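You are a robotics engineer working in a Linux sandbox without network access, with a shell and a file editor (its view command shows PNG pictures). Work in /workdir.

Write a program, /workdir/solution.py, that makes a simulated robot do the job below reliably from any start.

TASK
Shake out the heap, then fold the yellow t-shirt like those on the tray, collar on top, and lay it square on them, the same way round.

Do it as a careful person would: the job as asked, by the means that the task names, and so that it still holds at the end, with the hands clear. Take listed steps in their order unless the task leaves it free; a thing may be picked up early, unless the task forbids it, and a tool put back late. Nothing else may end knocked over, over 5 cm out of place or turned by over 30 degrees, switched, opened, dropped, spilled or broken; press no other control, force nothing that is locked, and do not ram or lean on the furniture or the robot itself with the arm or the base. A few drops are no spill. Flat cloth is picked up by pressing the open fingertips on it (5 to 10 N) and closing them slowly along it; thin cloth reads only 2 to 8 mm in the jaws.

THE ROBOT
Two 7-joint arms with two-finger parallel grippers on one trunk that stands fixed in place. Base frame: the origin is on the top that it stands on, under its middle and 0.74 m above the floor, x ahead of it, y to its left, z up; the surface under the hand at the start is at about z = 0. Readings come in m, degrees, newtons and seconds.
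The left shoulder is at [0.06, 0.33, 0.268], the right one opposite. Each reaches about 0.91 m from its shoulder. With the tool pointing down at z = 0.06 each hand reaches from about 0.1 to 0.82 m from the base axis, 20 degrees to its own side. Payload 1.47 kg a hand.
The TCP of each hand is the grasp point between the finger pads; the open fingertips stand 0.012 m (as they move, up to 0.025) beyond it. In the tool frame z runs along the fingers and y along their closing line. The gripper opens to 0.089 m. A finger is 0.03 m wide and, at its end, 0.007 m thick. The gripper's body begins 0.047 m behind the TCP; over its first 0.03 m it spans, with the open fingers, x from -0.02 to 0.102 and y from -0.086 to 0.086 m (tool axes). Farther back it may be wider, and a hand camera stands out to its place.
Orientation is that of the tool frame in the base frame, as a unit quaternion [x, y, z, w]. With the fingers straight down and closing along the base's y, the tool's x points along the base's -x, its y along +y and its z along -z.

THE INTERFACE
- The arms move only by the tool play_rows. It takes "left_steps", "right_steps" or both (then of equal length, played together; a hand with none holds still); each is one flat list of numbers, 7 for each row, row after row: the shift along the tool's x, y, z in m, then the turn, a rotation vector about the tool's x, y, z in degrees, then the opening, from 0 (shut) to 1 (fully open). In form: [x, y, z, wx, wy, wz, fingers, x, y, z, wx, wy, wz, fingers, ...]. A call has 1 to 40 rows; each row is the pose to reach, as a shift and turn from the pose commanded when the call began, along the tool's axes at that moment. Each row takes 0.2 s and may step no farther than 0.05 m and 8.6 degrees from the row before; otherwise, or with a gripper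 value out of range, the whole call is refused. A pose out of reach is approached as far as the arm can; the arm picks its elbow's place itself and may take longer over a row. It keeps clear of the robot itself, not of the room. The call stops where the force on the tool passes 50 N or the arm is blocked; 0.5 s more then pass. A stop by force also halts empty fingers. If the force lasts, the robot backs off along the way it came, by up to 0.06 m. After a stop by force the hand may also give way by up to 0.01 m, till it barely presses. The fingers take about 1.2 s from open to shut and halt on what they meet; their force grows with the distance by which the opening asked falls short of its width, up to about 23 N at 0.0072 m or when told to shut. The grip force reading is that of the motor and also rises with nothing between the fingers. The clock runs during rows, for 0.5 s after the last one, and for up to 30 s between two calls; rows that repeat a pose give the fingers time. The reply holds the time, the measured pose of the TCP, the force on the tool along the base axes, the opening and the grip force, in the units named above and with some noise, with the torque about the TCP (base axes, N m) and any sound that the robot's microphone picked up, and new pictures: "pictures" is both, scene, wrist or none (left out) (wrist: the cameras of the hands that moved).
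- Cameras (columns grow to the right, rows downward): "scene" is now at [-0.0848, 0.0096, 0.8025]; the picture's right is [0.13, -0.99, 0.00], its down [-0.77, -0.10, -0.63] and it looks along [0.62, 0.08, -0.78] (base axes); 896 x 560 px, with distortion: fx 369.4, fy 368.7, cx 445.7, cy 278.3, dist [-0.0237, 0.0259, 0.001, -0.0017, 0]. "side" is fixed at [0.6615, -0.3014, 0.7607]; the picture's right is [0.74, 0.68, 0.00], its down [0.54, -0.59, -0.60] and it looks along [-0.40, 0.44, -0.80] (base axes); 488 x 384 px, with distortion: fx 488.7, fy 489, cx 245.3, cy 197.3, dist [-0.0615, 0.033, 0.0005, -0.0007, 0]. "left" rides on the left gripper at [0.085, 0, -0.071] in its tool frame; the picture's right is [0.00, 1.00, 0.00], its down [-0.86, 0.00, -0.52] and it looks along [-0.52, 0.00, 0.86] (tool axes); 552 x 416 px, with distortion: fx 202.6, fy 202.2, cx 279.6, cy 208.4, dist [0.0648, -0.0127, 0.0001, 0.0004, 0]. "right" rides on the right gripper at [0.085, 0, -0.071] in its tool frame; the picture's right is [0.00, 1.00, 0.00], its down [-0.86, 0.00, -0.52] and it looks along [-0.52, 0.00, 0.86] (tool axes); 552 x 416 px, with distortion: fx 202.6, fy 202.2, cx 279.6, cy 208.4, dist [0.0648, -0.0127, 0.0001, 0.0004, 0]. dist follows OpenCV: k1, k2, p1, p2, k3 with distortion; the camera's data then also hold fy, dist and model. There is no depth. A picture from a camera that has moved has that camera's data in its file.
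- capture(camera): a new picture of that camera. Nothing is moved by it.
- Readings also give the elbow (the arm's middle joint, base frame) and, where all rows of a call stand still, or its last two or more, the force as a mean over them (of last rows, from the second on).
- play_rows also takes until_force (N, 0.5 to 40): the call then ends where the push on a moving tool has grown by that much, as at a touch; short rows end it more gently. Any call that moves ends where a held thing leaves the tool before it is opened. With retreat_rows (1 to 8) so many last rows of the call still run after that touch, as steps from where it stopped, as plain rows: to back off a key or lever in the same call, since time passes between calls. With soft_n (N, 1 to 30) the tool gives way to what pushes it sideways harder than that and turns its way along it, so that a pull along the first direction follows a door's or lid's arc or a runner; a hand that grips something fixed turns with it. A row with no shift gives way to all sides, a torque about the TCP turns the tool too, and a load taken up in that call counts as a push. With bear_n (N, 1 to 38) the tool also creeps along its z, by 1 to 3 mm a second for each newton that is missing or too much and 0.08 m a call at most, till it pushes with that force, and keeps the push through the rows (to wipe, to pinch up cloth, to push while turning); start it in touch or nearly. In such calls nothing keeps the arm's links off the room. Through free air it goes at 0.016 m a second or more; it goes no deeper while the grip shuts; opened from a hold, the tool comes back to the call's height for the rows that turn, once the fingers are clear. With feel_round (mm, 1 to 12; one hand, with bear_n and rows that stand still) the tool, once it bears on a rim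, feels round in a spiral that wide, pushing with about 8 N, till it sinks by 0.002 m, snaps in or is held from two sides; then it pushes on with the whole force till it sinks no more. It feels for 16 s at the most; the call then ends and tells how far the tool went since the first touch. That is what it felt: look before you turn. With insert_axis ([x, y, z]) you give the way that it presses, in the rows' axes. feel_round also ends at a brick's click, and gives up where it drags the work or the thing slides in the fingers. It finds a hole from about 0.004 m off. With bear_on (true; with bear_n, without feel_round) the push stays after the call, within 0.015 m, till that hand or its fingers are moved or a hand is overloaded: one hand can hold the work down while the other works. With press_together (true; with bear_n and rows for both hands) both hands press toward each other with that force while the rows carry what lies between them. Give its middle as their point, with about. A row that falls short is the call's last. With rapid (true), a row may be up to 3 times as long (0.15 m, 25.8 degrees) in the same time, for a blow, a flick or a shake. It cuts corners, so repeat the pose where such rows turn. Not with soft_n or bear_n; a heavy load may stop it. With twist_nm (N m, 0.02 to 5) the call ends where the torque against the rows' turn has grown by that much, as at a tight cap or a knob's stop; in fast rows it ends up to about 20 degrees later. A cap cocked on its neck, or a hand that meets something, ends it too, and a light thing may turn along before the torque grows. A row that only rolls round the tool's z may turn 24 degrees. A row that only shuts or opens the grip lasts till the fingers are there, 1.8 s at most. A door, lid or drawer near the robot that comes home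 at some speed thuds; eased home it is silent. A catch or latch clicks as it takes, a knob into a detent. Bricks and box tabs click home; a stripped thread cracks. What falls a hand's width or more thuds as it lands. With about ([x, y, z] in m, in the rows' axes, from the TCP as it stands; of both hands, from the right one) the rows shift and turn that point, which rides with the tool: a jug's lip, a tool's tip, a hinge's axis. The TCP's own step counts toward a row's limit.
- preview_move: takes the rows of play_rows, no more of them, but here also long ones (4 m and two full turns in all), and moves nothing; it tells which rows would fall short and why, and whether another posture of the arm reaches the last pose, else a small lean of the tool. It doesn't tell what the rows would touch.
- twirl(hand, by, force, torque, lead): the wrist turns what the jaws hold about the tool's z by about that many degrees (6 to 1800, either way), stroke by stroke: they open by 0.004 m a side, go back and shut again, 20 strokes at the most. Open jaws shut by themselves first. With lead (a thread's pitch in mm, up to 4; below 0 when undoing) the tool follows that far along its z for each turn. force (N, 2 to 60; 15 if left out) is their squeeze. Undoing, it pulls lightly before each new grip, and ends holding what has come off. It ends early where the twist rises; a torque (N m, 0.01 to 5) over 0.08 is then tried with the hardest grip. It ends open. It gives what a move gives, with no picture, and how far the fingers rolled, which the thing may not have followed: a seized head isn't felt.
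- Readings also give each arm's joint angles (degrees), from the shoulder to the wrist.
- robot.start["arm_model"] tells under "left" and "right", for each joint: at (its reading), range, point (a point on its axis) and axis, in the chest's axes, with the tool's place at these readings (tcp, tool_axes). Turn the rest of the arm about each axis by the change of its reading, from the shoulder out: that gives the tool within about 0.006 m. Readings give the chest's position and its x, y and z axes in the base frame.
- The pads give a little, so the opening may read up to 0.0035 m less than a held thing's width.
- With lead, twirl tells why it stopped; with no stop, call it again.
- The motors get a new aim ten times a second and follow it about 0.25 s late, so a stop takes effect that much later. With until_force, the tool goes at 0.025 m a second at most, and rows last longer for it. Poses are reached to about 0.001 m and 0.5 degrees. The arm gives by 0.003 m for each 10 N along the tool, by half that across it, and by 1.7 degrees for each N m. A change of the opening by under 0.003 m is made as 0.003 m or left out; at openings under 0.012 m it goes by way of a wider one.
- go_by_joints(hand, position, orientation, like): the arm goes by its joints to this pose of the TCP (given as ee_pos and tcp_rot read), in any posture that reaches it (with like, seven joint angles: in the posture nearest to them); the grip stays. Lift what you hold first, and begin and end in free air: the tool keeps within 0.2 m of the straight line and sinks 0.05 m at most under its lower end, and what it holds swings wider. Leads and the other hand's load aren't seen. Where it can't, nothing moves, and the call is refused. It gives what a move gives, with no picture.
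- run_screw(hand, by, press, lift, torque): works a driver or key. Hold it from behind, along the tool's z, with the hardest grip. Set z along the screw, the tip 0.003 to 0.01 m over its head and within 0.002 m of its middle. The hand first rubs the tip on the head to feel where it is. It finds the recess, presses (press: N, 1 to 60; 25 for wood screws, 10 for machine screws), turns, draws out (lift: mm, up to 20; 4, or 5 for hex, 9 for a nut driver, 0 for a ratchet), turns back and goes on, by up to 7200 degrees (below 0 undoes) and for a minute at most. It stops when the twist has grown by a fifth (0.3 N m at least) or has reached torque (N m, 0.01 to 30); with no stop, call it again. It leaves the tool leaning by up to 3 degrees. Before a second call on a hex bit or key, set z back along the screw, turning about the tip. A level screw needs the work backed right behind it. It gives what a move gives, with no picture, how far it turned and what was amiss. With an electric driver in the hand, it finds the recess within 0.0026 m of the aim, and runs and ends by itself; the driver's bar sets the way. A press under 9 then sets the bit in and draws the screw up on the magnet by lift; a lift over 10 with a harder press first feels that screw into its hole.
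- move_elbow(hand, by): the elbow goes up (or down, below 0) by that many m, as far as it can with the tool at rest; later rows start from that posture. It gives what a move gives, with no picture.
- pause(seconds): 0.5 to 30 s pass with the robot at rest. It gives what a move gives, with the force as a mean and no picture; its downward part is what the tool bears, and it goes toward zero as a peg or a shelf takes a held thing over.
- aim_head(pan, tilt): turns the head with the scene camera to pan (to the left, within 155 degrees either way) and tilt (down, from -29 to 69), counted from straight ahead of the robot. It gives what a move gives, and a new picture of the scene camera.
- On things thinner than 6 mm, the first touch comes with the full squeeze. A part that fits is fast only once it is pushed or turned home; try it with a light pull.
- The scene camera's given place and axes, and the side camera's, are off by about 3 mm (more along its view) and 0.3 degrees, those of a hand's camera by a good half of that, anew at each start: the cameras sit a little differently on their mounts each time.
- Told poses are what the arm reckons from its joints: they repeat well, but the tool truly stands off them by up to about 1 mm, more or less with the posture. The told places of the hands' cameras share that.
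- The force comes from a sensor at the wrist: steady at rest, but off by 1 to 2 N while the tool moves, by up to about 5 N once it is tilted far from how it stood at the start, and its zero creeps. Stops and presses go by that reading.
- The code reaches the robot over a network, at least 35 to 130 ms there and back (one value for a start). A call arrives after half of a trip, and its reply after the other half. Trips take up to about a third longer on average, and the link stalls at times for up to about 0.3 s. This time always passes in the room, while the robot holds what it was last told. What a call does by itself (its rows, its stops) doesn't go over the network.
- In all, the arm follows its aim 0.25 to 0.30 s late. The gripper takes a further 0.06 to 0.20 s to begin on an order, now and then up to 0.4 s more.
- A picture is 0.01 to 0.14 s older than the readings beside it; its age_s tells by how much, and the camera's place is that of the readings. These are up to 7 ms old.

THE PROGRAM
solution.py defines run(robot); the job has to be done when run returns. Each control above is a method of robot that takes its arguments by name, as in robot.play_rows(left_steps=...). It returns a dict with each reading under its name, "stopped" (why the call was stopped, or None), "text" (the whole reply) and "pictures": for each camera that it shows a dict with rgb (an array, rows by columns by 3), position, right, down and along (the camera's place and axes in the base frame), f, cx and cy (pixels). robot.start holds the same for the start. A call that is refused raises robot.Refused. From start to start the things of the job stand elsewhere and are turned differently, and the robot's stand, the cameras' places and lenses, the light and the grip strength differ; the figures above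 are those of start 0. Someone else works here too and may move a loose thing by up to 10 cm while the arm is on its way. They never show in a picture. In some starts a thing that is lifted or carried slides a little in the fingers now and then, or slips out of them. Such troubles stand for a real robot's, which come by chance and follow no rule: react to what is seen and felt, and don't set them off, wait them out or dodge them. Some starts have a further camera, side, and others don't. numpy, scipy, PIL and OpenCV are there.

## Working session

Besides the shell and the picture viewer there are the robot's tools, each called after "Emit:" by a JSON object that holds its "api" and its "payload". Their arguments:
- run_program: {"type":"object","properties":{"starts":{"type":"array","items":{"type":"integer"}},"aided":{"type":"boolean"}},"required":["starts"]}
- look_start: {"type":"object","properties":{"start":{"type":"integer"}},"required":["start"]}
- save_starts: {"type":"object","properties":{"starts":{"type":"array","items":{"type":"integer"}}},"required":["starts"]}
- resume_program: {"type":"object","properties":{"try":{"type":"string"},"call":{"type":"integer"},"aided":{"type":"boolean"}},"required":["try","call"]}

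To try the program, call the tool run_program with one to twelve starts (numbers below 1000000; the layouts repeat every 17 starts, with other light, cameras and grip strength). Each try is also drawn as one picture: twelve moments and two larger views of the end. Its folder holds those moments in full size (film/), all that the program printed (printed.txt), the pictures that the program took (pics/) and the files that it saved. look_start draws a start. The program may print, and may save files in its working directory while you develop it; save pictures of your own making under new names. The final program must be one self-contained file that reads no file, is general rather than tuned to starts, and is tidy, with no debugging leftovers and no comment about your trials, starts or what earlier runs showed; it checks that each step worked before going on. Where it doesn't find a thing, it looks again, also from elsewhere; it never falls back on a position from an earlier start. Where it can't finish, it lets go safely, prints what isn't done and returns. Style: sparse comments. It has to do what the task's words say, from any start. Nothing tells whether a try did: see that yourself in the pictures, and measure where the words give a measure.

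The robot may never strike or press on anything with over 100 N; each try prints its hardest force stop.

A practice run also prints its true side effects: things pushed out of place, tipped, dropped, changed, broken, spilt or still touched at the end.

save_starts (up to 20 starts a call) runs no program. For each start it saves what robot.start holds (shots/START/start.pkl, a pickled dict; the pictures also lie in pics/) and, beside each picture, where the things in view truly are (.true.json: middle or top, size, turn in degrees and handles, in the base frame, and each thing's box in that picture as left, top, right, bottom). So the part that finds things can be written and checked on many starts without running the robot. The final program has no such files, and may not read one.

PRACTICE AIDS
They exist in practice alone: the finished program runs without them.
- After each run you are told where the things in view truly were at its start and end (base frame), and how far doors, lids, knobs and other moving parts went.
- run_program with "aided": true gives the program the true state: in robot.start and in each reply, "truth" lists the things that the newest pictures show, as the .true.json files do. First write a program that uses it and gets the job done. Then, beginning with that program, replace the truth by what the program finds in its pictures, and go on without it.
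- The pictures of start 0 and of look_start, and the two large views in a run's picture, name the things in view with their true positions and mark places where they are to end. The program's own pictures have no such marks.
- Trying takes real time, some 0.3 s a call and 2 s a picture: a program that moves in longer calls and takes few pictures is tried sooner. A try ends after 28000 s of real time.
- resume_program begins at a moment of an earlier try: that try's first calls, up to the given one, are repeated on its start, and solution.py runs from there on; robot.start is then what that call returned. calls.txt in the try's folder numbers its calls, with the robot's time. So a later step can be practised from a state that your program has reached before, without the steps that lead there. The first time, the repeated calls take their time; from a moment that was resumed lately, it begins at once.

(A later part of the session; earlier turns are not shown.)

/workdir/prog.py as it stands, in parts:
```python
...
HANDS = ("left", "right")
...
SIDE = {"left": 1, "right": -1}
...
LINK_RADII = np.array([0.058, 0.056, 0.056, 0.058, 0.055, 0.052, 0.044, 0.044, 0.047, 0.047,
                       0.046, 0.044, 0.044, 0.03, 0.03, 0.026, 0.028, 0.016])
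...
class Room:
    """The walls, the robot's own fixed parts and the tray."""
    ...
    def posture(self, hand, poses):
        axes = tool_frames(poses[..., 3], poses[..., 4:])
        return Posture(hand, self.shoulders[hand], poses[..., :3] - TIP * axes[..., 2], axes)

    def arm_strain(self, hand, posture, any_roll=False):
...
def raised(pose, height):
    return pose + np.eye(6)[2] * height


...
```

```bash
cd /workdir; cat src/h_shirt.py src/b_see.py
```

```text
# ---------------------------------------------------------------- the shirt's shape

# The flat shirt, seen from its row of flags: x runs to the collar, y to the side.
HALF_SHIRT = np.array([[0.089, 0.025], [0.106, 0.053], [0.083, 0.105], [0.051, 0.142], [-0.042, 0.241],
                       [-0.107, 0.19], [-0.084, 0.168], [-0.379, 0.172]])
SHIRT = np.vstack([HALF_SHIRT, HALF_SHIRT[::-1] * [1, -1]])
SHIRT_AREA = cv2.contourArea(SHIRT.astype(np.float32))
EDGE_GRIPS = np.array([[0.04, 0.135], [-0.362, 0.157]])
WAIST, SIDE_FOLD, HEM_REACH = -0.134, 0.105, 0.338


def along_outline(corners, count):
    loop = np.vstack([corners, corners[:1]])
    run = np.r_[0, np.cumsum(norm(np.diff(loop, axis=0)))]
    return np.stack([np.interp(np.linspace(0, run[-1], count, endpoint=False), run, column) for column in loop.T], -1)


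class Region:
    """A flat area that tells how far outside it points are."""

    def __init__(self, mask, origin, cell):
        self.origin, self.cell = origin, cell
        self.field = (cell * (ndimage.distance_transform_edt(~mask) - ndimage.distance_transform_edt(mask)
                              + mask - 0.5)).astype(np.float32)
        self.points = origin + cell * np.argwhere(mask)[:, ::-1]
        self.area, self.centre = len(self.points) * cell ** 2, self.points.mean(0)
        contours, _ = cv2.findContours(mask.astype(np.uint8), cv2.RETR_EXTERNAL, cv2.CHAIN_APPROX_NONE)
        self.outline = origin + cell * max(contours, key=len)[:, 0]

    def distance(self, points):
        pixels = ((points - self.origin) / self.cell).astype(np.float32).reshape(-1, *points.shape[-2:])
        return cv2.remap(self.field, pixels, None, cv2.INTER_LINEAR, borderMode=cv2.BORDER_REPLICATE).reshape(
            points.shape[:-1])

    def ends(self):
        """The two points that lie farthest apart."""
        hull = cv2.convexHull(self.outline.astype(np.float32))[:, 0]
        spans = norm(hull[:, None] - hull)
        return hull[list(np.unravel_index(spans.argmax(), spans.shape))]

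    def extent(self, place, axis, offset):
        """From where to where the region reaches along one axis of a place, at an offset along the other."""
        points = local(self.points, place)
        line = points[np.abs(points[:, 1 - axis] - offset) < 0.004, axis]
        return np.array([line.min(), line.max()]) if len(line) else np.zeros(2)

    def inside_tip(self, tip, depth=0.016):
        """A point to pinch just inside a tip, and the bearing in which the tip points."""
        outward = unit(tip - self.points[norm(self.points - tip) < 0.04].mean(0))
        return tip - depth * outward, bearing(outward)


FLAT = Region(cv2.fillPoly(np.zeros((500, 500), np.uint8), [((SHIRT + 0.5) / 0.002).round().astype(np.int32)], 1) > 0,
              np.array([-0.5, -0.5]), 0.002)


def firmness(points):
    """Sleeves flop about, so they count for less than the body."""
    return np.where(np.abs(points[:, 1]) > 0.176, 0.35, 1)


def beyond_fold(points, shapes):
    """A shape is a place of the flat shirt, then the bearing and offset of a line beyond which it is folded over."""
    return dot(points - FLAT.centre, heading(shapes[..., None, 3])) - shapes[..., None, 4]


def mirrored(points, shapes, over):
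    return points - 2 * over[..., None] * heading(shapes[..., None, 3])


def folded(points, shapes):
    """Where points of the flat shirt lie on the table."""
    return placed(mirrored(points, shapes, np.maximum(beyond_fold(points, shapes), 0)), shapes)


def shape_distance(points, shapes):
    points = local(points, shapes)
    over = beyond_fold(points, shapes)
    return np.maximum(np.minimum(FLAT.distance(points), FLAT.distance(mirrored(points, shapes, over))), over)


class ShirtFit:
    """The flat or once folded shirt that explains a silhouette best.

    After the shirt was laid by one side, the bearings of its collar and of that side are known.
    """

    def __init__(self, region, bunting=None, bearings=None):
        self.region, self.bunting, self.bearings = region, bunting, bearings
        self.seen, self.rim = along_outline(region.outline, 70), along_outline(SHIRT, 60)
        shapes = self.first_guesses()
        random = np.random.default_rng(0)
        for keep, scale in zip((60, 60, 40, 30, 20, 12, 8, 5, 3, 3), 0.75 ** np.arange(10)):
            shapes = shapes[np.argsort(self.misfit(shapes))[:keep]]
            tried = shapes[:, None] + scale * random.normal(size=(keep, 90, 5)) * [0.012, 0.012, 4, 8, 0.015]
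            tried[:, 0] = shapes
            shapes = tried[np.arange(keep), self.misfit(tried.reshape(-1, 5)).reshape(keep, -1).argmin(1)]
        self.shape, self.error = shapes[self.misfit(shapes).argmin()], self.misfit(shapes).min()

    def first_guesses(self):
        folds = np.array([[0, 0, 0, angle, offset] for angle in range(0, 360, 15) for offset in np.arange(0, 0.28, 0.03)])
        cloth = FLAT.points[::97]
        over = beyond_fold(cloth, folds)
        weights = np.where(FLAT.distance(mirrored(cloth, folds, over)) < 0, 0.5, 1)
        centres = (folded(cloth, folds) * weights[..., None]).sum(1) / weights.sum(1)[:, None]
        shapes = [np.c_[self.region.centre - turned(centres, angle), np.full(len(folds), angle), folds[:, 3:]]
                  for angle in range(0, 360, 10)]
        return np.vstack(shapes + ([folds + np.r_[self.bunting, 0, 0]] if self.bunting is not None else []))

    def misfit(self, shapes):
        misses = np.c_[shape_distance(self.seen, shapes), np.maximum(self.region.distance(folded(self.rim, shapes)), 0)]
        cost = (np.log1p((misses / 0.008) ** 2) * np.r_[np.ones(len(self.seen)), firmness(self.rim)]).mean(1)
        if self.bunting is not None:
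            flags = placed(FLAGS, self.bunting)
            found = folded(FLAGS, shapes)
            cost += 0.1 * np.log1p((np.minimum(norm(found - flags).mean(1), norm(found - flags[::-1]).mean(1)) / 0.012) ** 2)
        if self.bearings is not None:
            turns = np.abs(wrap(np.c_[shapes[:, 2], shapes[:, 2] + shapes[:, 3]] - self.bearings))
            cost += (strain(turns, 15, 35) ** 2).sum(1)
        return cost

    def last_held(self, choice):
        """The side by which the shirt was laid, and the same again if its sleeve was left on top."""
        side = choice and np.sign(local(choice.place, self.shape)[1])
        return side, side if choice and choice.carry.leaves_flap else None

    def side_grips(self, side):
        """Where to take a shoulder and the hem corner below it, and how doubtful that is; None where they lie double."""
        points = EDGE_GRIPS * [1, side]
        over = beyond_fold(points, self.shape)
        doubled = (FLAT.distance(mirrored(points, self.shape, over)) < 0.018) & (np.abs(over) > 0.03)
        if doubled.any() or over.max() > 0.03:
            return None
        grips, errors = map(np.array, zip(*map(self.match, points)))
        if self.bearings is not None and over[1] < -0.1:
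            outward = heading(self.shape[2] + 135 * side)
            corner = self.region.outline[(self.region.outline @ outward).argmax()]
            errors[1] = (norm(corner - 0.022 * outward - grips[1]) / 0.07) ** 2
            grips[1] = corner - 0.022 * outward
        return (grips, errors.max()) if errors.max() < 2.5 else None

    def match(self, point):
        """Where a point of the shirt lies, going by the outline around it, and how badly that fits."""
        rim = along_outline(SHIRT, 200)
        shifts = np.array(list(itertools.product(np.arange(-0.03, 0.031, 0.002), repeat=2)))
        near = rim[(norm(rim - point) < 0.09) & (shape_distance(folded(rim, self.shape), self.shape) > -0.004)]
        if not len(near):
            return point, np.inf
        misses = self.region.distance(folded(near, self.shape) + shifts[:, None])
        cost = (np.log1p((misses / 0.005) ** 2) * firmness(near)).mean(1) + (norm(shifts) / 0.035) ** 2
        matched = folded(point[None], self.shape)[0] + shifts[cost.argmin()]
        nudge = norm(shifts) + (self.region.distance(matched + shifts) > -0.013)
        return matched + shifts[nudge.argmin()], cost.min() + 20 * nudge.min()

    def waist_grips(self, narrowest):
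        """Points inside both side edges, on the line where the shirt is folded in half; None unless it lies open there."""
        axis = np.r_[(self.shape[:2] + self.bunting[:2]) / 2, self.shape[2]]
        edges = np.array([self.region.extent(axis, 1, x) * [-1, 1] for x in (WAIST, WAIST - 0.035, WAIST - 0.07)])
        body = edges[:2].min(0)
        log("waist", edges.T, "print", local(self.bunting, self.shape), float(wrap(self.shape[2] - self.bunting[2])))  # DEV
        if not is_near(self.shape, self.bunting, 0.03, 16):
            return None
        if not narrowest < body.sum() < 0.365 or edges.min() < 0.115:
            return None
        return placed([[WAIST, 0.02 - body[0]], [WAIST, body[1] - 0.02]], axis)

    def diagonal(self):
        """The outline's points at a sleeve and at the opposite hem corner."""
        pairs = folded(np.array([SHIRT[4], SHIRT[8], SHIRT[11], SHIRT[7]]), self.shape).reshape(2, 2, 2)
        pair = pairs[norm(pairs[:, 0] - pairs[:, 1]).argmax()]
        tips = []
        for point, other in (pair, pair[::-1]):
            outline = self.region.outline
            tips.append(outline[(norm(outline - other) - 3 * np.maximum(norm(outline - point), 0.07)).argmax()])
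        return np.array(tips)


class Folded:
    """A folded shirt with its print on top: its place, pointing to the collar, and its measures."""

    def __init__(self, region, bunting):
        self.region, self.bunting = region, bunting
        offsets = np.linspace(-0.075, 0.075, 11)
        bottom = np.array([region.extent(bunting, 0, y)[0] for y in offsets])
        self.skew = -np.degrees(np.arctan(np.polyfit(offsets, bottom, 1)[0]))
        self.axis = bunting + [0, 0, np.clip(self.skew / 2, -4, 4)]
        back, front = np.percentile(local(region.points, self.axis)[:, 0], [0.3, 99.7])
        self.sides = np.array([region.extent(self.axis, 1, x) for x in np.linspace(back + 0.025, front - 0.05, 16)])
        middle = np.median(self.sides, axis=0)
        self.length, self.width = front - back, middle[1] - middle[0]
        self.bulge, self.off_centre = np.abs(self.sides - middle).max(), middle.mean()
        self.place = np.r_[placed([[(back + front) / 2, self.off_centre * (self.width < 0.26)]], self.axis)[0], self.axis[2]]

    def edge(self, side):
        """How far one side edge is from the print's middle, at the shoulder and at the bottom."""
        edge = (side * self.sides).max(1)
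        return np.array([np.median(edge[-5:]), np.median(edge[:5])])

    def grips(self, side):
        """Points on the line along which one side is folded under: over the hem near the shoulder, and at the bottom."""
        offsets = side * np.minimum(self.edge(side) - 0.011, SIDE_FOLD)
        bottom, top = (self.region.extent(self.axis, 0, y - side * 0.008)[end] for end, y in enumerate(offsets[::-1]))
        hem = HEM_REACH + 2 * bottom
        shoulder = np.clip(min(top - 0.02, hem - 0.028), 0.035, 0.055)
        return placed(np.c_[[shoulder, bottom + 0.02], offsets], self.axis)


# ---------------------------------------------------------------- pictures

def project(picture, points):
    """Pixel columns and rows of base-frame points; far outside for those not in view."""
    rays = points - picture["position"]
    depth = rays @ picture["along"]
    x, y = (rays @ picture[axis] / np.maximum(depth, 1e-3) for axis in ("right", "down"))
    k1, k2, p1, p2, k3 = picture.get("dist", [0] * 5)
    r2 = x * x + y * y
    radial = np.polyval([k3, k2, k1, 1], np.minimum(r2, 3.5))
    pixels = np.stack([(x * radial + 2 * p1 * x * y + p2 * (r2 + 2 * x * x)) * picture["f"] + picture["cx"],
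                       (y * radial + p1 * (r2 + 2 * y * y) + 2 * p2 * x * y) * picture.get("fy", picture["f"])
                       + picture["cy"]], -1)
    return np.where(((depth > 0.01) & (r2 < 3.5))[..., None], pixels, -1e4).astype(np.float32)


def sample(image, pixels):
    """Values of an image at an array of pixels, not a number outside it."""
    return cv2.remap(image, pixels.astype(np.float32), None, cv2.INTER_LINEAR, borderValue=[np.nan] * 3)


def colours(picture):
    """Logarithms of red over green, of blue over green, and of the brightness."""
    red, green, blue = cv2.split(np.log(cv2.GaussianBlur(picture["rgb"].astype(np.float32), (0, 0), 0.7) + 4))
    return cv2.merge([red - green, blue - green, green])


def find_table_edge(picture, facings, depths):
    """How clear the straight edge is at which the wood ends, its bearing and its distance."""
    tints = colours(picture)
    warmth = cv2.GaussianBlur(tints[..., 0] - tints[..., 1], (0, 0), 1.0)
    depths, sideways = np.arange(*depths, 0.004), np.arange(-1.1, 1.1, 0.01)

    def edge(facing):
        points = depths[:, None, None] * heading(facing) + sideways[:, None] * heading(facing - 90)
        s = sample(warmth, project(picture, at(points, 0)))
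        step = np.minimum(s[:-6] - s[6:], 2 * np.minimum(s[2:-4] - s[4:-2], 0.15))
        clarity = np.nan_to_num(np.clip(step, -0.1, 0.3)).sum(1) * 0.01
        return clarity.max(), facing, depths[3 + clarity.argmax()]

    rough = max(map(edge, facings))[1]
    return max(map(edge, rough + np.arange(-1.5, 1.6, 0.25)))


class View:
    """A picture redrawn as if seen from straight above, for things at a given height."""

    def __init__(self, picture, centre, half, height, cell=0.002):
        self.picture, self.height, self.cell = picture, height, cell
        self.origin = np.asarray(centre[:2], float) - half
        count = int(2 * half / cell)
        self.points = self.origin + cell * np.stack(np.meshgrid(np.arange(count), np.arange(count)), -1)
        tints = colours(picture)
        redness, blueness = tints[..., 0], tints[..., 1]
        wood = blueness[(redness > 0.14) & (blueness > -0.6) & (blueness < -0.1)]
        limit = (np.median(wood) if wood.size > 500 else -0.29) - 0.33
        self.tints = sample(tints, project(picture, at(self.points, height)))
        redness, blueness, brightness = cv2.split(self.tints)
        self.yellow = (blueness < limit) & (redness > -0.05) & (redness < 0.85) & (brightness > 3)
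        self.wood = (np.abs(blueness - limit - 0.33) < 0.15) & (redness > 0.12)

    def pixels(self, points):
        return (points - self.origin) / self.cell

    def values(self, image, points):
        return sample(image.astype(np.float32), self.pixels(points).reshape(-1, points.shape[-2], 2)).reshape(
            points.shape[:-1] + image.shape[2:])

    def covered(self, corners):
        """What a convex body with these corners hides."""
        eye = np.asarray(self.picture["position"])
        shadow = eye + (corners - eye) * (eye[2] - self.height) / (eye[2] - corners[:, 2:])
        mask = np.zeros(self.yellow.shape, np.uint8)
        return cv2.fillConvexPoly(mask, cv2.convexHull(self.pixels(shadow[:, :2]).round().astype(np.int32)), 1) > 0

    def blobs(self, ignore=False, least=0.004):
        """Masks of the yellow things, largest first."""
        mask = ndimage.binary_opening(self.yellow & ~np.asarray(ignore), np.ones((3, 3)))
        labels, count = ndimage.label(ndimage.binary_fill_holes(ndimage.binary_closing(mask, iterations=2)))
        areas = np.bincount(labels.ravel(), minlength=count + 1)[1:] * self.cell ** 2
        return [labels == k + 1 for k in np.argsort(-areas) if areas[k] > least]


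FLAGS = np.array([[0.002, 0.056], [-0.001, 0.028], [-0.003, 0], [-0.001, -0.028], [0.002, -0.056]])
FLAG_TINTS = np.array([[0.6, 0.6, -0.6], [-0.3, 1.0, -0.6], [-0.22, 0.95, 0.2], [-0.45, 0.45, -0.25], [0.6, 0.6, -0.6]])


def find_bunting(view, mask):
    """The place of the print's row of flags, pointing to the collar, and how well each flag is seen."""
    tints = np.nan_to_num(view.tints - np.nanmedian(view.tints[mask], axis=0))
    tints[..., 2] -= cv2.medianBlur(np.clip(tints[..., 2] * 60 + 128, 0, 255).astype(np.uint8), 21) / 60 - 128 / 60
    inside = ndimage.binary_erosion(mask, iterations=2)
    likeness = []
    for tint in FLAG_TINTS:
        amount = tints @ tint / (tint @ tint)
        stray = norm(tints - amount[..., None] * tint) / norm(tint)
        likeness.append(cv2.GaussianBlur((np.clip(amount - 1.5 * stray, 0, 0.6) * inside).astype(np.float32), (0, 0), 1.5))

    def score(places):
        flags = placed(FLAGS, places)
        return np.hstack([np.sqrt(np.nan_to_num(view.values(image, flags[:, k:k + 1])) / 0.45)
                          for k, image in enumerate(likeness)])

    seeds = [(view.points[point], k) for k, image in enumerate(likeness[:4]) for point in strongest(image)]
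    places = np.array([np.r_[point - turned(FLAGS[k], angle), angle] for point, k in seeds for angle in range(0, 360, 5)])
    best = places[score(places).mean(1).argmax()]
    places = best + np.array(list(itertools.product(*[np.linspace(-0.005, 0.005, 11)] * 2, range(-5, 6))))
    scores = score(places).mean(1)
    best = places[scores > scores.max() - 0.01].mean(0)
    return best, score(best[None])[0]


def strongest(image, count=3):
    peaks = np.argwhere(image == ndimage.maximum_filter(image, 7))
    return [tuple(peak) for peak in peaks[np.argsort(-image[tuple(peaks.T)])[:count]]]


def find_tray(picture, guess, reach=0.03):
    """The place of the tray's rim near a guess, and how clearly it stands out from the wood."""
    view = View(picture, guess, 0.25, 0.011, 0.001)
    paleness = cv2.GaussianBlur(np.clip(view.tints[..., 2], 3.3, None) - 2 * view.tints[..., 0], (0, 0), 0.8)
    paleness[view.yellow] = np.nan
    run, ones = np.linspace(-0.92, 0.92, 24), np.ones(24)
    edges = np.array([np.c_[ones, run], np.c_[-ones, run], np.c_[run, ones], np.c_[run, -ones]]).reshape(-1, 2)
    inner, outer = (edges * (TRAY_HALF + margin) for margin in (-0.0025, 0.0025))
    best = np.asarray(guess, float)
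    for shift, turn in ((reach, 260 * reach), (0.004, 1.5)):
        places = best + np.array(list(itertools.product(*[np.linspace(-shift, shift, 17)] * 2, np.linspace(-turn, turn, 13))))
        steps = view.values(paleness, placed(inner, places)) - view.values(paleness, placed(outer, places))
        scores = np.nan_to_num(np.tanh(steps / 0.45)).reshape(len(places), 4, -1).mean(-1)
        k = (scores.sum(1) - 4 * norm(places[:, :2] - best[:2])).argmax()
        best, sides = places[k], scores[k]
    return best, sides


def well_seen(sides):
    return min(sides[:2].max(), sides[2:].max()) > 0.4
```

```bash
cd /workdir; cat ed.py tail_pinch.py summ.py; grep -n "block\|short\|stopped" runs/027_start11/log.txt | cut -c1-420 | head; grep -n "short" runs/027_start16/log.txt | cut -c1-300
```

```text
def sub(f,a,b,cnt=1):
    s=open(f).read(); assert a in s,(f,a); open(f,'w').write(s.replace(a,b,cnt))
def cut(f,a,b,new):
    s=open(f).read(); i=s.index(a); j=s.index(b,i) if b else len(s); open(f,'w').write(s[:i]+new+s[j:])
A,B,C,D,E,F,G,H,J=['src/'+n+'.py' for n in 'a_base b_see c_arm d_room e_plan f_arms g_carry h_shirt i_job'.split()]
def run(robot):
    import json
    Q=json.load(open('/workdir/queue.json')); P=Q.pop(0); json.dump(Q,open('/workdir/queue.json','w'))
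    j=Job.__new__(Job); j.robot=robot
    j=begin(robot); arms=j.arms
    b=np.array(P['b']); pts=placed([[P['x'],P['y']],[P['x'],-P['y']]],b)
    plans=[Plan(j.room,{h:np.vstack([pinching_way(p,0.01,b[2]),waypoints(at(p,0.33),b[2],MODEST)]) for h,p in zip(hs,pts)},{h:[0,180] for h in HANDS}) for hs in (HANDS,HANDS[::-1])]
    plan=min(plans,key=lambda p:p.cost)
    arms.travel({h:plan.pose(h,0) for h in HANDS},P['o'])
    arms.play(plan.leg(0,1,HANDS))
    arms.opening.update({h:0.0 for h in HANDS})
    arms.still_rows([P['o']]*P.get('wait',3)+list(np.linspace(P['o'],0,P['n']+1)[1:]),hands=HANDS,bear_n=P['f'])
    w=[arms.reading[h+'_gripper_width'] for h in HANDS]; z=[arms.pose(h)[2] for h in HANDS]
    arms.play(plan.leg(1,2,HANDS))
    r=robot.capture(camera='scene'); y=[t for t in r['truth'] if t['name'].startswith('yellow')][0]
    H=np.array(y['own_corners'][:2]); hz=[H[norm(H[:,:2]-arms.pose(h)[:2]).argmin(),2] for h in HANDS]
    P.pop('b'); out=f"{P} w {np.round(np.array(w)*1000,1)} z {np.round(np.array(z)*1000,1)} -> {[round(arms.reading[h+'_gripper_width']*1000,1) for h in HANDS]} hem z {hz} lean {[round(norm(plan.pose(h,1)[4:])) for h in HANDS]} cost {plan.cost:.0f}"
    print(out); open('/workdir/results.txt','a').write(out+'\n')
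import sys,re,glob
for d in sorted(glob.glob(f'runs/{sys.argv[1]}_start*'),key=lambda d:int(d.split('start')[1])):
    n=int(d.split('start')[1])
    if sys.argv[2:] and str(n) not in sys.argv[2:]: continue
    out=[]
    for l in open(d+'/log.txt'):
        l=l.strip()
        if l.startswith('step'): out.append(l[5:])
        elif l.startswith(('setback','NOT')): out.append('<'+l[8:60]+'>')
        elif l.startswith('oblong'): m=re.match(r'oblong .* size (\S+) (\S+) bulge (\S+) off (\S+) skew (\S+)',l); out.append('[%s x %s b%s o%s s%.0f]'%(*m.groups()[:4],float(m.group(5))))
        elif l.startswith('haul'): out.append('haul')
        elif l.startswith('stacked'): out.append('\n      '+l+'\n     ')
        elif l.startswith('carry') and l.split('travel ')[1].startswith('0.0'): out.append('ASIDE')
        elif l.startswith('short'): out.append('SHORT')
        elif l.startswith('travel') and float(l.split()[1])>=200: out.append('BADTRAVEL')
        elif 'stopped' in l and 'as much as' not in l: out.append('STOP:'+l.split('stopped')[1][:45])
    print(n,f'({n%17})',' '.join(out))
75:    l 114.8 [0.05, 0.072, 0.396] [-130, -24, 4] F [1.5, -1.9, -0.7] w 0.0037 [75, -32, -4, 116, 20, 107, -54] stopped in row 3 (left hand): the force on the tool changed by as much as was asked; the c
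76:    r 114.8 [0.308, -0.377, 0.396] [36, 0, 0] F [-1.5, 1.6, -0.6] w 0.0021 [-5, -39, -3, 119, -2, 101, -44] stopped in row 3 (left hand): the force on the tool changed by as much as was asked; the c
108:    l 158.9 [0.094, 0.118, 0.397] [-71, -23, -8] F [1.3, -1.6, -0.8] w 0.0037 [36, -46, 7, 124, 27, 113, -23] stopped in row 3 (right hand): the force on the tool changed by as much as was asked; the 
109:    r 158.9 [0.368, -0.366, 0.397] [21, 0, 0] F [-1.6, 1.8, -0.7] w 0.0037 [12, -30, -12, 112, -6, 98, -20] stopped in row 3 (right hand): the force on the tool changed by as much as was asked; the 
143:    l 204.0 [0.652, -0.085, 0.424] [-135, 34, -10] F [-2.1, -2.0, 0.3] w 0.0028 [31, 26, 13, 61, -23, 62, -89] stopped in row 3 (right hand): the force on the tool changed by as much as was asked; the 
144:    r 204.0 [0.345, -0.389, 0.426] [45, 0, 0] F [1.4, 1.7, -0.7] w 0.0037 [22, -33, -20, 107, -11, 104, -42] stopped in row 3 (right hand): the force on the tool changed by as much as was asked; the 
198:    l 297.2 [0.089, 0.126, 0.398] [-47, -23, -5] F [1.6, -2.2, -1.1] w 0.0028 [36, -45, 7, 122, 26, 115, 2] stopped in row 3 (left hand): the force on the tool changed by as much as was asked; the c
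199:    r 297.2 [0.373, -0.371, 0.396] [50, 0, 0] F [-1.9, 2.2, -0.3] w 0.0044 [22, -30, -19, 111, -10, 98, -46] stopped in row 3 (left hand): the force on the tool changed by as much as was asked; the c
232:    l 342.9 [0.655, -0.082, 0.421] [-135, 34, -9] F [-1.6, -1.7, 0.4] w 0.0021 [29, 27, 16, 60, -24, 63, -89] stopped in row 3 (left hand): the force on the tool changed by as much as was asked; the c
233:    r 342.9 [0.341, -0.387, 0.429] [45, 0, 0] F [1.0, 1.5, -0.6] w 0.0037 [29, -36, -23, 107, -14, 106, -39] stopped in row 3 (left hand): the force on the tool changed by as much as was asked; the c
```

```bash
cd /workdir; cat t_mock.py; cat build.py
```

```text
import sys,pickle,json,time,glob,numpy as np,cv2
import prog
from prog import *
prog.ROUNDS=12; prog.ATTEMPTS=1
H=[]
VERB=len(sys.argv)>2
def lg(*a):
    if VERB and a[0]!='   ' and a[0]!='  travel': print(*[np.round(x,3).tolist() if isinstance(x,(np.ndarray,float)) else x for x in a])
    if a[0]=='  travel' and a[1]>=100: print('   BAD TRAVEL',a[1])
    if a[0] in('setback','NOT DONE'): print('   ',*a)
    if a[0]=='haul': H.append('%s%+d:%.2f'%(a[1][0],a[2],a[-1]))
prog.log=lg
import re
TR={int(f.split('start')[1].split('/')[0])%17:np.array(eval(re.search(r'^tray (\[.*?\])',open(f).read(),re.M).group(1))) for f in glob.glob('runs/021*/log.txt')}
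class Mock:
    class Refused(Exception): pass
    def __init__(s,n):
        s.start=pickle.load(open(f'shots/{n}/start.pkl','rb')); s.r=dict(s.start); s.r['stopped']=None; s.r['text']=''; s.room=None
    def sync(s,h):
        s.r[h+'_joint angles']=s.job.room.posture(h,s.job.arms.__class__.pose(type('A',(),{'frame':lambda self,h:(np.array(s.r[h+'_ee_pos']),Rotation.from_quat(s.r[h+'_tcp_rot']))})(),h)).joints.tolist()
    def play_rows(s,**k):
        s.r=dict(s.r)
        for h in HANDS:
            if h+'_steps' in k:
                rows=np.reshape(k[h+'_steps'],(-1,7)); assert len(rows)<=40
                f=3 if k.get('rapid') else 1
                d=np.diff(np.vstack([np.zeros(7),rows]),axis=0)
                R=Rotation.from_rotvec(np.vstack([[0,0,0],rows[:,3:6]]),degrees=True)
                ang=np.degrees((R[:-1].inv()*R[1:]).magnitude())
                if norm(d[:,:3]).max()>0.05*f or ang.max()>8.6*f: print('   REFUSE',norm(d[:,:3]).max(),ang.max())
                r=Rotation.from_quat(s.r[h+'_tcp_rot'])
                s.r[h+'_ee_pos']=np.array(s.r[h+'_ee_pos'])+r.apply(rows[-1,:3]); s.r[h+'_tcp_rot']=(r*R[-1]).as_quat()
                s.r[h+'_gripper_width']=max(rows[-1,6]*0.089,float(os.environ.get("W",0.006))); s.sync(h); n=len(rows)
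        s.r['t']+=0.2*n+0.6
        return s.r
    def go_by_joints(s,hand,position,orientation,like):
        s.r=dict(s.r); s.r[hand+'_ee_pos']=position; s.r[hand+'_tcp_rot']=orientation; s.sync(hand); s.r['t']+=3; return s.r
    def aim_head(s,**k): return s.start
def region(polys):
    m=np.zeros((700,700),np.uint8); o=np.array([-0.4,-0.9]); c=0.0025
    for p in polys: cv2.fillPoly(m,[((p-o)/c).round().astype(np.int32)],1)
    return Region(m>0,o,c)
def rect(a,b,w): return np.array([[a,-w],[b,-w],[b,w],[a,w]])
class MJob(Job):
    def __init__(s,robot,n):
        Job.__init__(s,robot); robot.job=s; s.rng=np.random.default_rng(n)
        T=[t for f in glob.glob(f'shots/*/pics/*.true.json') if int(f.split('/')[1])%17==n%17 for t in json.load(open(f))['things']]
        h=[t for t in T if t['name'].startswith('yellow')][0]; p=[t for t in T if t['name'].startswith('folded')]
        p=p or [{'centre':[0.0,-0.6] if n%17 in (1,4,5,8,16) else [0.42,-0.48],'yaw':-90 if n%17 in (1,4,5,8,16) else -40}]
        s.tr=np.r_[np.mean([t['centre'][:2] for t in p],0),wrap(np.mean([t['yaw'] for t in p])+90)]
        if n%17 not in(1,4,5,8,16) and not 0<s.tr[2]<90: s.tr[2]=wrap(s.tr[2]+180)
        s.seen=(region([placed(rect(-0.07,0.07,0.09),np.r_[h['centre'][:2],s.room.facing])]),None); s.room.tray=s.tr; s.room.tray=TR.get(n%17,s.tr); s.room.front=s.room.depth-0.78; s.room.right_end=0.94 if s.room.facing>20 else 0.87; s.stage=[]
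    def look_at_tray(s,guess,height=0):
        s.close_look(at(placed(TRAY_CORNERS,s.room.tray),0.02)); s.top=np.zeros(3); return True
    def draw(s,ch,reg):
        im=np.full((330,420,3),255,np.uint8); px=lambda p:np.round(np.c_[(0.55-np.atleast_2d(p)[:,1])/0.0035,(0.85-np.atleast_2d(p)[:,0])/0.0035]).astype(np.int32)
        r=s.room; cv2.polylines(im,[px(r.depth*r.normal+np.outer([-2,2],r.rightward))],0,(0,0,0),2)
        for c in r.shoulders.values(): cv2.circle(im,px(c[:2])[0],17,(150,150,150),-1)
        cv2.circle(im,px(np.array([0.,0]))[0],14,(50,50,50),-1)
        cv2.fillPoly(im,[px(placed(rect(-.15,.15,.1225),r.tray))],(200,200,200)); cv2.fillPoly(im,[px(reg.outline)],(0,200,240))
        if ch:
            for h,p in zip(ch.hands,ch.carry.points):
                col=(255,0,0) if h=='left' else (0,0,255); cv2.circle(im,px(p)[0],4,col,-1); cv2.polylines(im,[px(ch.plan.poses[h][:,:2])],0,col,1)
            cv2.putText(im,f'{ch.cost:.1f}',(5,20),0,0.6,(0,0,0),1)
        s.ims=getattr(s,'ims',[])+[im]
    def check_rim(s,h,e): pass
    def make_room(s,handled): s.slide_tray_aside(s.look()[0])
    def inspect(s,*a,**k): s.close_look(at(outline(PACKET_HALF+0.025,s.pile()),0.06)); return None,True
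    def picture(s,c): return None
    def has_moved(s,r): return False
    def look(s): s.arms.park(); return s.seen
    def look_at_folded(s,place,half,height): s.close_look(at(outline(half+0.02,place),height)); return Folded(*s.seen)
    def perform(s,ch,reg,*a,**k):
        s.draw(ch,reg)
        Job.perform(s,ch,reg,*a,**k); c,p=ch.carry,ch.place; L=-c.profile[0,0]
        s.stage.append(f"{''.join(h[0] for h in ch.hands)}:{L:.2f}{'f' if c.leaves_flap else ''}/{ch.cost:.1f}")
        if len(ch.hands)==1: s.seen=(region([placed(rect(-L,0.015,0.05),p)]),None)
        elif c.gap==0.54:
            m=s.rng.choice([1,-1]); A=np.array([-0.365,0.16*m]); u=s.rng.random(); B=(np.array([0.09,-0.06])*u+(1-u)*np.array([-0.04,-0.225]))*[1,m]
            an=bearing(B-A)+s.rng.choice([90,-90]); rot=p[2]-an
            sh=np.r_[p[:2]-turned((A+B)/2,rot),rot,an,(A-FLAT.centre)@heading(an)+0.012]
            pts=folded(FLAT.points[::3],sh); m=np.zeros((700,700),np.uint8); q=((pts-[-0.4,-0.9])/0.0025).round().astype(int); m[q[:,1],q[:,0]]=1
            s.seen=(Region(cv2.morphologyEx(m,cv2.MORPH_CLOSE,np.ones((5,5)))>0,np.array([-0.4,-0.9]),0.0025),sh[:3] if s.rng.random()<0.5 else None)
        elif c.gap==0.425 and len(c.profile)==4:
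            side=c.sides[0]; pl=np.r_[placed([[-0.148,side*0.16]],p)[0],p[2]+90*side]
            pol=placed(SHIRT,pl); loc=local(pol,p); loc[:,0]=np.maximum(loc[:,0],-L-0.03)
            loc[:,0]=np.minimum(loc[:,0],0.0); over=dot(heading(c.ahead),c.start[:2]-reg.centre)<0; s.seen=(region([placed(loc,p)]),pl if (s.seen[1] is None)==over else None)
        elif isinstance(c,Tuck):
            pl=c.landing(p); s.seen=(region([placed(rect(-0.122,0.122,0.105),pl)]),np.r_[placed([[0.018,0]],pl)[0],pl[2]])
        else:
            pl=p+[0,0,180]; s.seen=(region([placed(rect(-0.122,0.122,0.17),pl),placed(rect(-0.06,0.05,0.2),pl)]),np.r_[placed([[0.018,0]],pl)[0],pl[2]])
_pt=prog.plan_travel
def pt(room,starts,goals):
    p=_pt(room,starts,goals)
    if not p.feasible:
        import os; pickle.dump((room.facing,room.depth,room.right_end,starts,goals),open(f'/tmp/bad_{len(glob.glob("/tmp/bad_*"))}.pkl','wb'))
    return p
prog.plan_travel=pt
import os
_f=prog.find_table_edge
prog.find_table_edge=lambda p,f,d:_f(p,f,d) if len(f)>1 else (0,0,0)
prog.find_tray=lambda pic,g:(g,np.ones(4))
for n in eval(sys.argv[1]):
    H.clear(); t=time.time(); r=Mock(n); j=MJob(r,n)
    for step in (j.work,j.put_tray_back,j.arms.park):
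        try: step()
        except (Hopeless,Setback) as e: print('   NOT DONE',e)
    pickle.dump(j.ims,open(f'/tmp/ims_{n}.pkl','wb'))
    print(n,'tray',j.tr.round(2),' '.join(j.stage),'|',' '.join(H),'sim',round(r.r['t']),'cpu',round(time.time()-t),flush=True)
import glob,sys,re
def build(final=False,tail=None,skip=()):
    s=''.join(open(f).read() for f in sorted(glob.glob('/workdir/src/*.py')) if not any(k in f for k in skip))
    if final:
        s=''.join(l for l in s.splitlines(True) if '# DEV' not in l); s=re.sub(r'\n{4,}','\n\n\n',s)
    if tail: s+='\n\n'+open(tail).read()
    return s
if __name__=='__main__':
    a=sys.argv[1:]
    open('/workdir/prog.py','w').write(build())
    if a: open('/workdir/solution.py','w').write(build(a[0]=='final',a[1] if len(a)>1 else None))
```

```bash
cd /workdir; grep -n "^short\|blocked\|passed\|50 N" runs/027_start*/log.txt | cut -c1-330; echo; n=$(grep -n "blocked" runs/027_start11/log.txt | head -1 | cut -d: -f1); sed -n "$((n-8)),$((n+6))p" runs/027_start11/log.txt | cut -c1-220; n=$(grep -n "^short" runs/027_start16/log.txt | head -1 | cut -d: -f1); sed -n "$((n-8)),$((n+1))p" runs/027_start16/log.txt | cut -c1-220; grep -h "^wall" runs/027_start11/log.txt runs/027_start16/log.txt
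```

```text
runs/027_start10/log.txt:252:short right [0.16, 0.024, 0.005, 76.561, -12.501, -17.602] t: 338.2
runs/027_start11/log.txt:475:short right [-0.006, 0.582, -0.157, -188.119, -7.11, 20.373] t: 698.1
runs/027_start11/log.txt:556:    l 795.1 [0.104, 0.086, 0.152] [-23, -25, -4] F [0.6, -0.2, -0.8] w 0.0313 [83, -39, -24, 159, 10, 65, 36] stopped in row 4 (left hand): the arm was blocked (forearm on something outside); the comm
runs/027_start11/log.txt:557:    r 795.1 [0.482, -0.311, 0.156] [-41, 0, 0] F [-0.3, 0.1, 0.0] w 0.0308 [3, -6, -1, 132, 0, 54, 43] stopped in row 4 (left hand): the arm was blocked (forearm on something outside); the comm
runs/027_start11/log.txt:558:short left [-0.146, -0.156, -0.128, 1.943, -24.765, -4.03] t: 795.1
runs/027_start13/log.txt:370:short right [0.012, 0.018, 0.005, -330.466, -4.582, -8.137] t: 467.6
runs/027_start16/log.txt:139:    l 237.5 [0.411, 0.022, 0.392] [-89, 38, -2] F [0.7, -2.1, -2.5] w 0.0042 [26, -26, 23, 123, -21, 55, -32] stopped in row 4 (left hand): the force on the tool passed its limit at 50 N (the readings
runs/027_start16/log.txt:140:    r 237.5 [0.414, -0.488, 0.388] [-84, 39, 2] F [0.4, 1.8, -1.7] w 0.0053 [4, -52, -27, 140, -8, 52, 67] stopped in row 4 (left hand): the force on the tool passed its limit at 50 N (the readings

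  picture scene [('yellow', [[0.247, 0.27, 0.398], [0.429, 0.09, 0.187], [0.675, -0.158, 0.393], [0.358, 0.08, 0.105]], [0.586, -0.023, 0.182], 0.17, 0.412, [0.464, 0.06, 0.299], None)]
    l 790.5 [0.1, 0.082, 0.014] [-23, -24, -3] F [0.9, -0.1, -0.2] w 0.0053 [101, -13, -39, 166, 26, 35, 17] 
    r 790.5 [0.485, -0.31, 0.011] [-41, 0, 0] F [-0.5, -0.4, 0.5] w 0.0028 [3, 13, 0, 138, 0, 30, 44] 
    l 791.9 [0.1, 0.081, 0.014] [-23, -24, -3] F [0.7, -0.2, -0.5] w 0.0313 [101, -13, -39, 166, 26, 35, 17] 
    r 791.9 [0.486, -0.31, 0.012] [-41, 0, 0] F [-0.5, 0.1, 0.0] w 0.0308 [3, 13, 0, 138, 0, 30, 44] 
    l 793.0 [0.1, 0.08, 0.084] [-23, -24, -3] F [0.3, -0.1, -0.5] w 0.0313 [90, -29, -30, 165, 11, 50, 33] 
    r 793.0 [0.487, -0.31, 0.084] [-41, 0, 0] F [-0.4, 0.0, -0.4] w 0.0308 [3, 2, -1, 136, 0, 42, 43] 
  travel 1.6
    l 795.1 [0.104, 0.086, 0.152] [-23, -25, -4] F [0.6, -0.2, -0.8] w 0.0313 [83, -39, -24, 159, 10, 65, 36] stopped in row 4 (left hand): the arm was blocked (forearm on something outside); the comm
    r 795.1 [0.482, -0.311, 0.156] [-41, 0, 0] F [-0.3, 0.1, 0.0] w 0.0308 [3, -6, -1, 132, 0, 54, 43] stopped in row 4 (left hand): the arm was blocked (forearm on something outside); the comm
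short left [-0.146, -0.156, -0.128, 1.943, -24.765, -4.03] t: 795.1
left_ee_pos: [0.1144, 0.0873, 0.1734]
left_tcp_rot: [0.956, -0.195, -0.203, 0.077]
left_force: [0.6, -0.2, -0.8]
left_ft_torque: [0.04, 0.15, -0.07]
wall 0.252 44.75 0.538
wall 0.311 0.5 0.518sed: invalid option -- '8'
Usage: sed [OPTION]... {script-only-if-no-other-script} [input-file]...

  -n, --quiet, --silent
                 suppress automatic printing of pattern space
      --debug
                 annotate program execution
  -e script, --expression=script
                 add the script to the commands to be executed
  -f script-file, --file=script-file
                 add the contents of script-file to the commands to be executed
  --follow-symlinks
                 follow symlinks when processing in place
  -i[SUFFIX], --in-place[=SUFFIX]
                 edit files in place (makes backup if SUFFIX supplied)
  -l N, --line-length=N
                 specify the desired line-wrap length for the 'l' command
  --posix
                 disable all GNU extensions.
  -E, -r, --regexp-extended
                 use extended regular expressions in the script
                 (for portability use POSIX -E).
  -s, --separate
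                 consider files as separate rather than as a single,
                 continuous long stream.
      --sandbox
                 operate in sandbox mode (disable e/r/w commands).
  -u, --unbuffered
                 load minimal amounts of data from the input files and flush
                 the output buffers more often
  -z, --null-data
                 separate lines by NUL characters
      --help     display this help and exit
      --version  output version information and exit

If no -e, --expression, -f, or --file option is given, then the first
non-option argument is taken as the sed script to interpret.  All
remaining arguments are names of input files; if no input files are
specified, then the standard input is read.

GNU sed home page: <https://www.gnu.org/software/sed/>.
General help using GNU software: <https://www.gnu.org/gethelp/>.
```

```bash
cd /workdir; python3 build.py; ls runs/027_start11 runs/027_start11/film; grep -n "elbow" runs/027_start11/log.txt | head; cat > /tmp/t1.py <<'E'
import sys; sys.path.insert(0,'/workdir')
from prog import *
sh={h:np.array([0.06,SIDE[h]*0.33,0.268]) for h in HANDS}
r=Room(sh,44.75,0.538)
for p in ([0.104,0.086,0.152,-23,-25,-4],[0.1144,0.0873,0.1734,-23,-25,-4],[0.1,0.08,0.084,-23,-24,-3]):
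    P=r.posture('left',np.array(p)); print(P.joints.round(), r.arm_strain('left',P)); print(np.c_[P.links,r.depth-P.links[:,:2]@r.normal-LINK_RADII].round(3)[:10])
r=Room(sh,0.5,0.518)
for h,p in (('left',[0.411,0.022,0.392,-89,38,-2]),('right',[0.414,-0.488,0.388,-84,39,2])):
    for dz in (0,-0.04,-0.08,-0.12):
        P=r.posture(h,raised(np.array(p),dz)); print(h,dz,P.joints.round(), r.arm_strain(h,P))
E
python3 /tmp/t1.py; sed -n 128,141p runs/027_start16/log.txt | cut -c1-500
```

```text
runs/027_start11:
calls.txt
film
film.png
log.txt
pics
printed.txt
solution.py

runs/027_start11/film:
00_0s.png
01_65s.png
02_133s.png
03_251s.png
04_326s.png
05_419s.png
06_492s.png
07_588s.png
08_631s.png
09_710s.png
10_754s.png
11_803s.png
483:left_elbow: [-0.131, 0.4148, 0.4799]
491:right_elbow: [0.1752, -0.
566:left_elbow: [0.0631, 0.479, 0.5259]
574:right_elbow: [0.0819, 
[ 57. -35.  -0. 158.  25.  70.  23.] 0.24565726488004133
[[ 0.005  0.295  0.268  0.269]
 [-0.002  0.38   0.374  0.216]
 [-0.009  0.437  0.447  0.181]
 [-0.009  0.437  0.537  0.179]
 [ 0.046  0.472  0.537  0.118]
 [ 0.068  0.373  0.568  0.175]
 [ 0.083  0.293  0.519  0.228]
 [ 0.12   0.237  0.476  0.242]
 [ 0.129  0.164  0.45   0.284]
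 [ 0.17   0.159  0.416  0.258]]
[ 55. -36.  -0. 155.  24.  74.  22.] 0.08736032166158537
[[ 0.007  0.293  0.268  0.269]
 [-0.004  0.378  0.373  0.219]
 [-0.014  0.435  0.446  0.186]
 [-0.015  0.436  0.536  0.184]
 [ 0.038  0.473  0.536  0.123]
 [ 0.063  0.378  0.573  0.175]
 [ 0.084  0.296  0.53   0.226]
 [ 0.124  0.239  0.491  0.237]
 [ 0.137  0.165  0.469  0.277]
 [ 0.18   0.16   0.437  0.25 ]]
[ 62. -25.  -0. 163.  28.  54.  20.] 0.2278022238677579
[[0.003 0.299 0.268 0.267]
 [0.012 0.367 0.386 0.215]
 [0.016 0.412 0.467 0.18 ]
 [0.024 0.398 0.556 0.183]
 [0.081 0.428 0.556 0.124]
 [0.097 0.324 0.56  0.189]
 [0.099 0.257 0.493 0.243]
 [0.124 0.21  0.433 0.258]
 [0.125 0.144 0.392 0.301]
 [0.159 0.146 0.351 0.276]]
left 0 [ 55. -24.  -0. 122. -34.  61. -23.] 0.6932463779818901
left -0.04 [ 54. -24.  -0. 128. -36.  55. -19.] 0.6850627027015646
left -0.08 [ 53. -23.  -0. 134. -38.  50. -15.] 0.49981587868571536
left -0.12 [ 52. -21.  -0. 138. -42.  44. -10.] 0.4647427437490285
right 0 [-38. -44.  -0. 138.  29.  58.  37.] 0.6292493170490796
right -0.04 [-37. -45.  -0. 145.  31.  52.  34.] 0.5970939846328968
right -0.08 [-36. -45.  -0. 151.  33.  46.  31.] 0.38331264260152353
right -0.12 [-34. -43.  -0. 156.  37.  40.  26.] 0.3154483637415202
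  new cloth 0.0
    l 226.0 [0.36, 0.206, 0.008] [-91, 0, 0] F [-0.3, -0.1, 0.3] w 0.0376 [28, -2, -5, 159, 0, 23, -69] 
    r 226.0 [0.346, -0.261, 0.009] [-87, 0, 0] F [0.2, -0.2, 0.4] w 0.0369 [11, -7, 2, 165, 1, 23, 99] 
    l 229.3 [0.363, 0.205, 0.004] [-91, 1, 0] F [-0.3, 0.1, 8.6] w 0.0042 [28, -1, -5, 159, 0, 21, -69] 
    r 229.3 [0.348, -0.261, 0.003] [-86, 0, 0] F [0.4, -0.8, 6.8] w 0.0061 [11, -6, 2, 164, 2, 21, 98] 
    l 233.4 [0.408, 0.007, 0.396] [-89, 35, 1] F [-0.2, -0.6, -0.3] w 0.0042 [26, -21, 25, 116, -21, 62, -32] 
    r 233.4 [0.41, -0.462, 0.397] [-84, 36, 3] F [0.4, 0.2, -1.1] w 0.0053 [5, -52, -24, 137, -8, 58, 71] 
    l 235.4 [0.408, 0.034, 0.395] [-89, 35, 1] F [0.3, -2.3, -0.6] w 0.0042 [26, -26, 22, 120, -19, 61, -35] stopped in row 3 (right hand): the force on the tool changed by as much as was asked; the 
    r 235.4 [0.41, -0.487, 0.397] [-84, 36, 3] F [0.5, 2.4, -1.0] w 0.0053 [6, -50, -27, 135, -8, 58, 67] stopped in row 3 (right hand): the force on the tool changed by as much as was asked; the 
    l 236.2 [0.408, 0.028, 0.395] [-89, 35, 1] F [-0.1, -1.2, -0.4] w 0.0042 [26, -25, 22, 120, -20, 61, -34] 
    r 236.2 [0.41, -0.482, 0.397] [-84, 36, 3] F [0.9, 1.2, -0.9] w 0.0053 [5, -50, -26, 135, -8, 58, 68] 
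    l 237.5 [0.411, 0.022, 0.392] [-89, 38, -2] F [0.7, -2.1, -2.5] w 0.0042 [26, -26, 23, 123, -21, 55, -32] stopped in row 4 (left hand): the force on the tool passed its limit at 50 N (the readings
    r 237.5 [0.414, -0.488, 0.388] [-84, 39, 2] F [0.4, 1.8, -1.7] w 0.0053 [4, -52, -27, 140, -8, 52, 67] stopped in row 4 (left hand): the force on the tool passed its limit at 50 N (the readings
  picture scene [('yellow', [[0.414, -0.401, 0.057], [0.406, -0.069, 0.057], [0.408, 0.036, 0.393], [0.408, -0.481, 0.397]], [0.37, -0.237, 0.33], 0.14, 0.406, [0.409, -0.237, 0.287], None)]
```

```bash
cd /workdir; cat big.py; grep -n "237\.\|236\." runs/027_start16/calls.txt | cut -c1-200; ls runs/027_start16/pics | head -40
```

```text
"""big.py RUN start:call[+] ... : large tiles of looks; with + also the hanging picture that follows"""
import sys,cv2,numpy as np,re,os
from view import events,tile
T=[]; S=int(os.environ.get('S',450))
for a in sys.argv[2:]:
    n,call=a.rstrip('+').split(':'); ev=events(f'runs/{sys.argv[1]}_start{n}'); k=[i for i,e in enumerate(ev) if e['n']==call][0]
    o=tile(ev[k],S,0.33)
    try:
        y=[t for t in eval(ev[k]['l'][0].split(' ',4)[4]) if t[0]=='yellow'][0]; c=eval(re.search(r'\[.*?\]',[l for l in ev[k]['l'] if l.startswith('cloth')][-1]).group()); res=0.66/S
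        for p,t in zip(y[1]+[y[2]],'HHSSN'): cv2.putText(o,t,(int((c[1]+0.33-p[1])/res)-5,int((c[0]+0.33-p[0])/res)+5),0,0.5,(200,0,200),2)
    except Exception as e: pass
    T.append(o)
    if a.endswith('+'): T.append(cv2.resize(cv2.imread(ev[k+2]['f'])[:560,168:728],(S,S),interpolation=cv2.INTER_AREA))
C=min(len(T),1800//S); T+=[T[0]*0]*(-len(T)%C); cv2.imwrite('pics/t.png',np.vstack([np.hstack(T[i:i+C]) for i in range(0,len(T),C)]))
82:82 236.2 s play_rows
83:83 237.5 s play_rows
84:84 237.5 s capture
000_left.json
000_left.png
000_right.json
000_right.png
000_scene.json
000_scene.png
000_side.json
000_side.png
007_scene.json
007_scene.png
008_scene.json
008_scene.png
009_scene.json
009_scene.png
013_right.json
013_right.png
017_scene.json
017_scene.png
018_scene.json
018_scene.png
022_scene.json
022_scene.png
028_scene.json
028_scene.png
036_scene.json
036_scene.png
041_scene.json
041_scene.png
048_scene.json
048_scene.png
056_scene.json
056_scene.png
061_scene.json
061_scene.png
070_scene.json
070_scene.png
077_scene.json
077_scene.png
080_scene.json
080_scene.png
```

```bash
cd /workdir; python3 -c "
import cv2,numpy as np
a=cv2.imread('runs/027_start16/pics/084_scene.png'); b=cv2.imread('runs/027_start16/pics/080_scene.png'); c=cv2.imread('runs/027_start16/pics/000_scene.png')
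import glob; f=sorted(glob.glob('runs/027_start16/film/*'))
print(f); d=cv2.resize(cv2.imread(f[0]),(896,560))
cv2.imwrite('pics/t.png',np.vstack([np.hstack([a,b]),np.hstack([c,d])]))"
```

```text
['runs/027_start16/film/00_0s.png', 'runs/027_start16/film/01_181s.png', 'runs/027_start16/film/02_417s.png', 'runs/027_start16/film/03_649s.png', 'runs/027_start16/film/04_775s.png', 'runs/027_start16/film/05_898s.png', 'runs/027_start16/film/06_986s.png', 'runs/027_start16/film/07_1058s.png', 'runs/027_start16/film/08_1125s.png', 'runs/027_start16/film/09_1193s.png', 'runs/027_start16/film/10_1266s.png', 'runs/027_start16/film/11_1362s.png'][ WARN:0@0.009] global loadsave.cpp:275 findDecoder imread_('runs/027_start16/pics/084_scene.png'): can't open/read file: check file path/integrity
Traceback (most recent call last):
  File "<string>", line 6, in <module>
    cv2.imwrite('pics/t.png',np.vstack([np.hstack([a,b]),np.hstack([c,d])]))
                                        ~~~~~~~~~^^^^^^^
ValueError: all the input arrays must have same number of dimensions, but the array at index 0 has 1 dimension(s) and the array at index 1 has 3 dimension(s)
```

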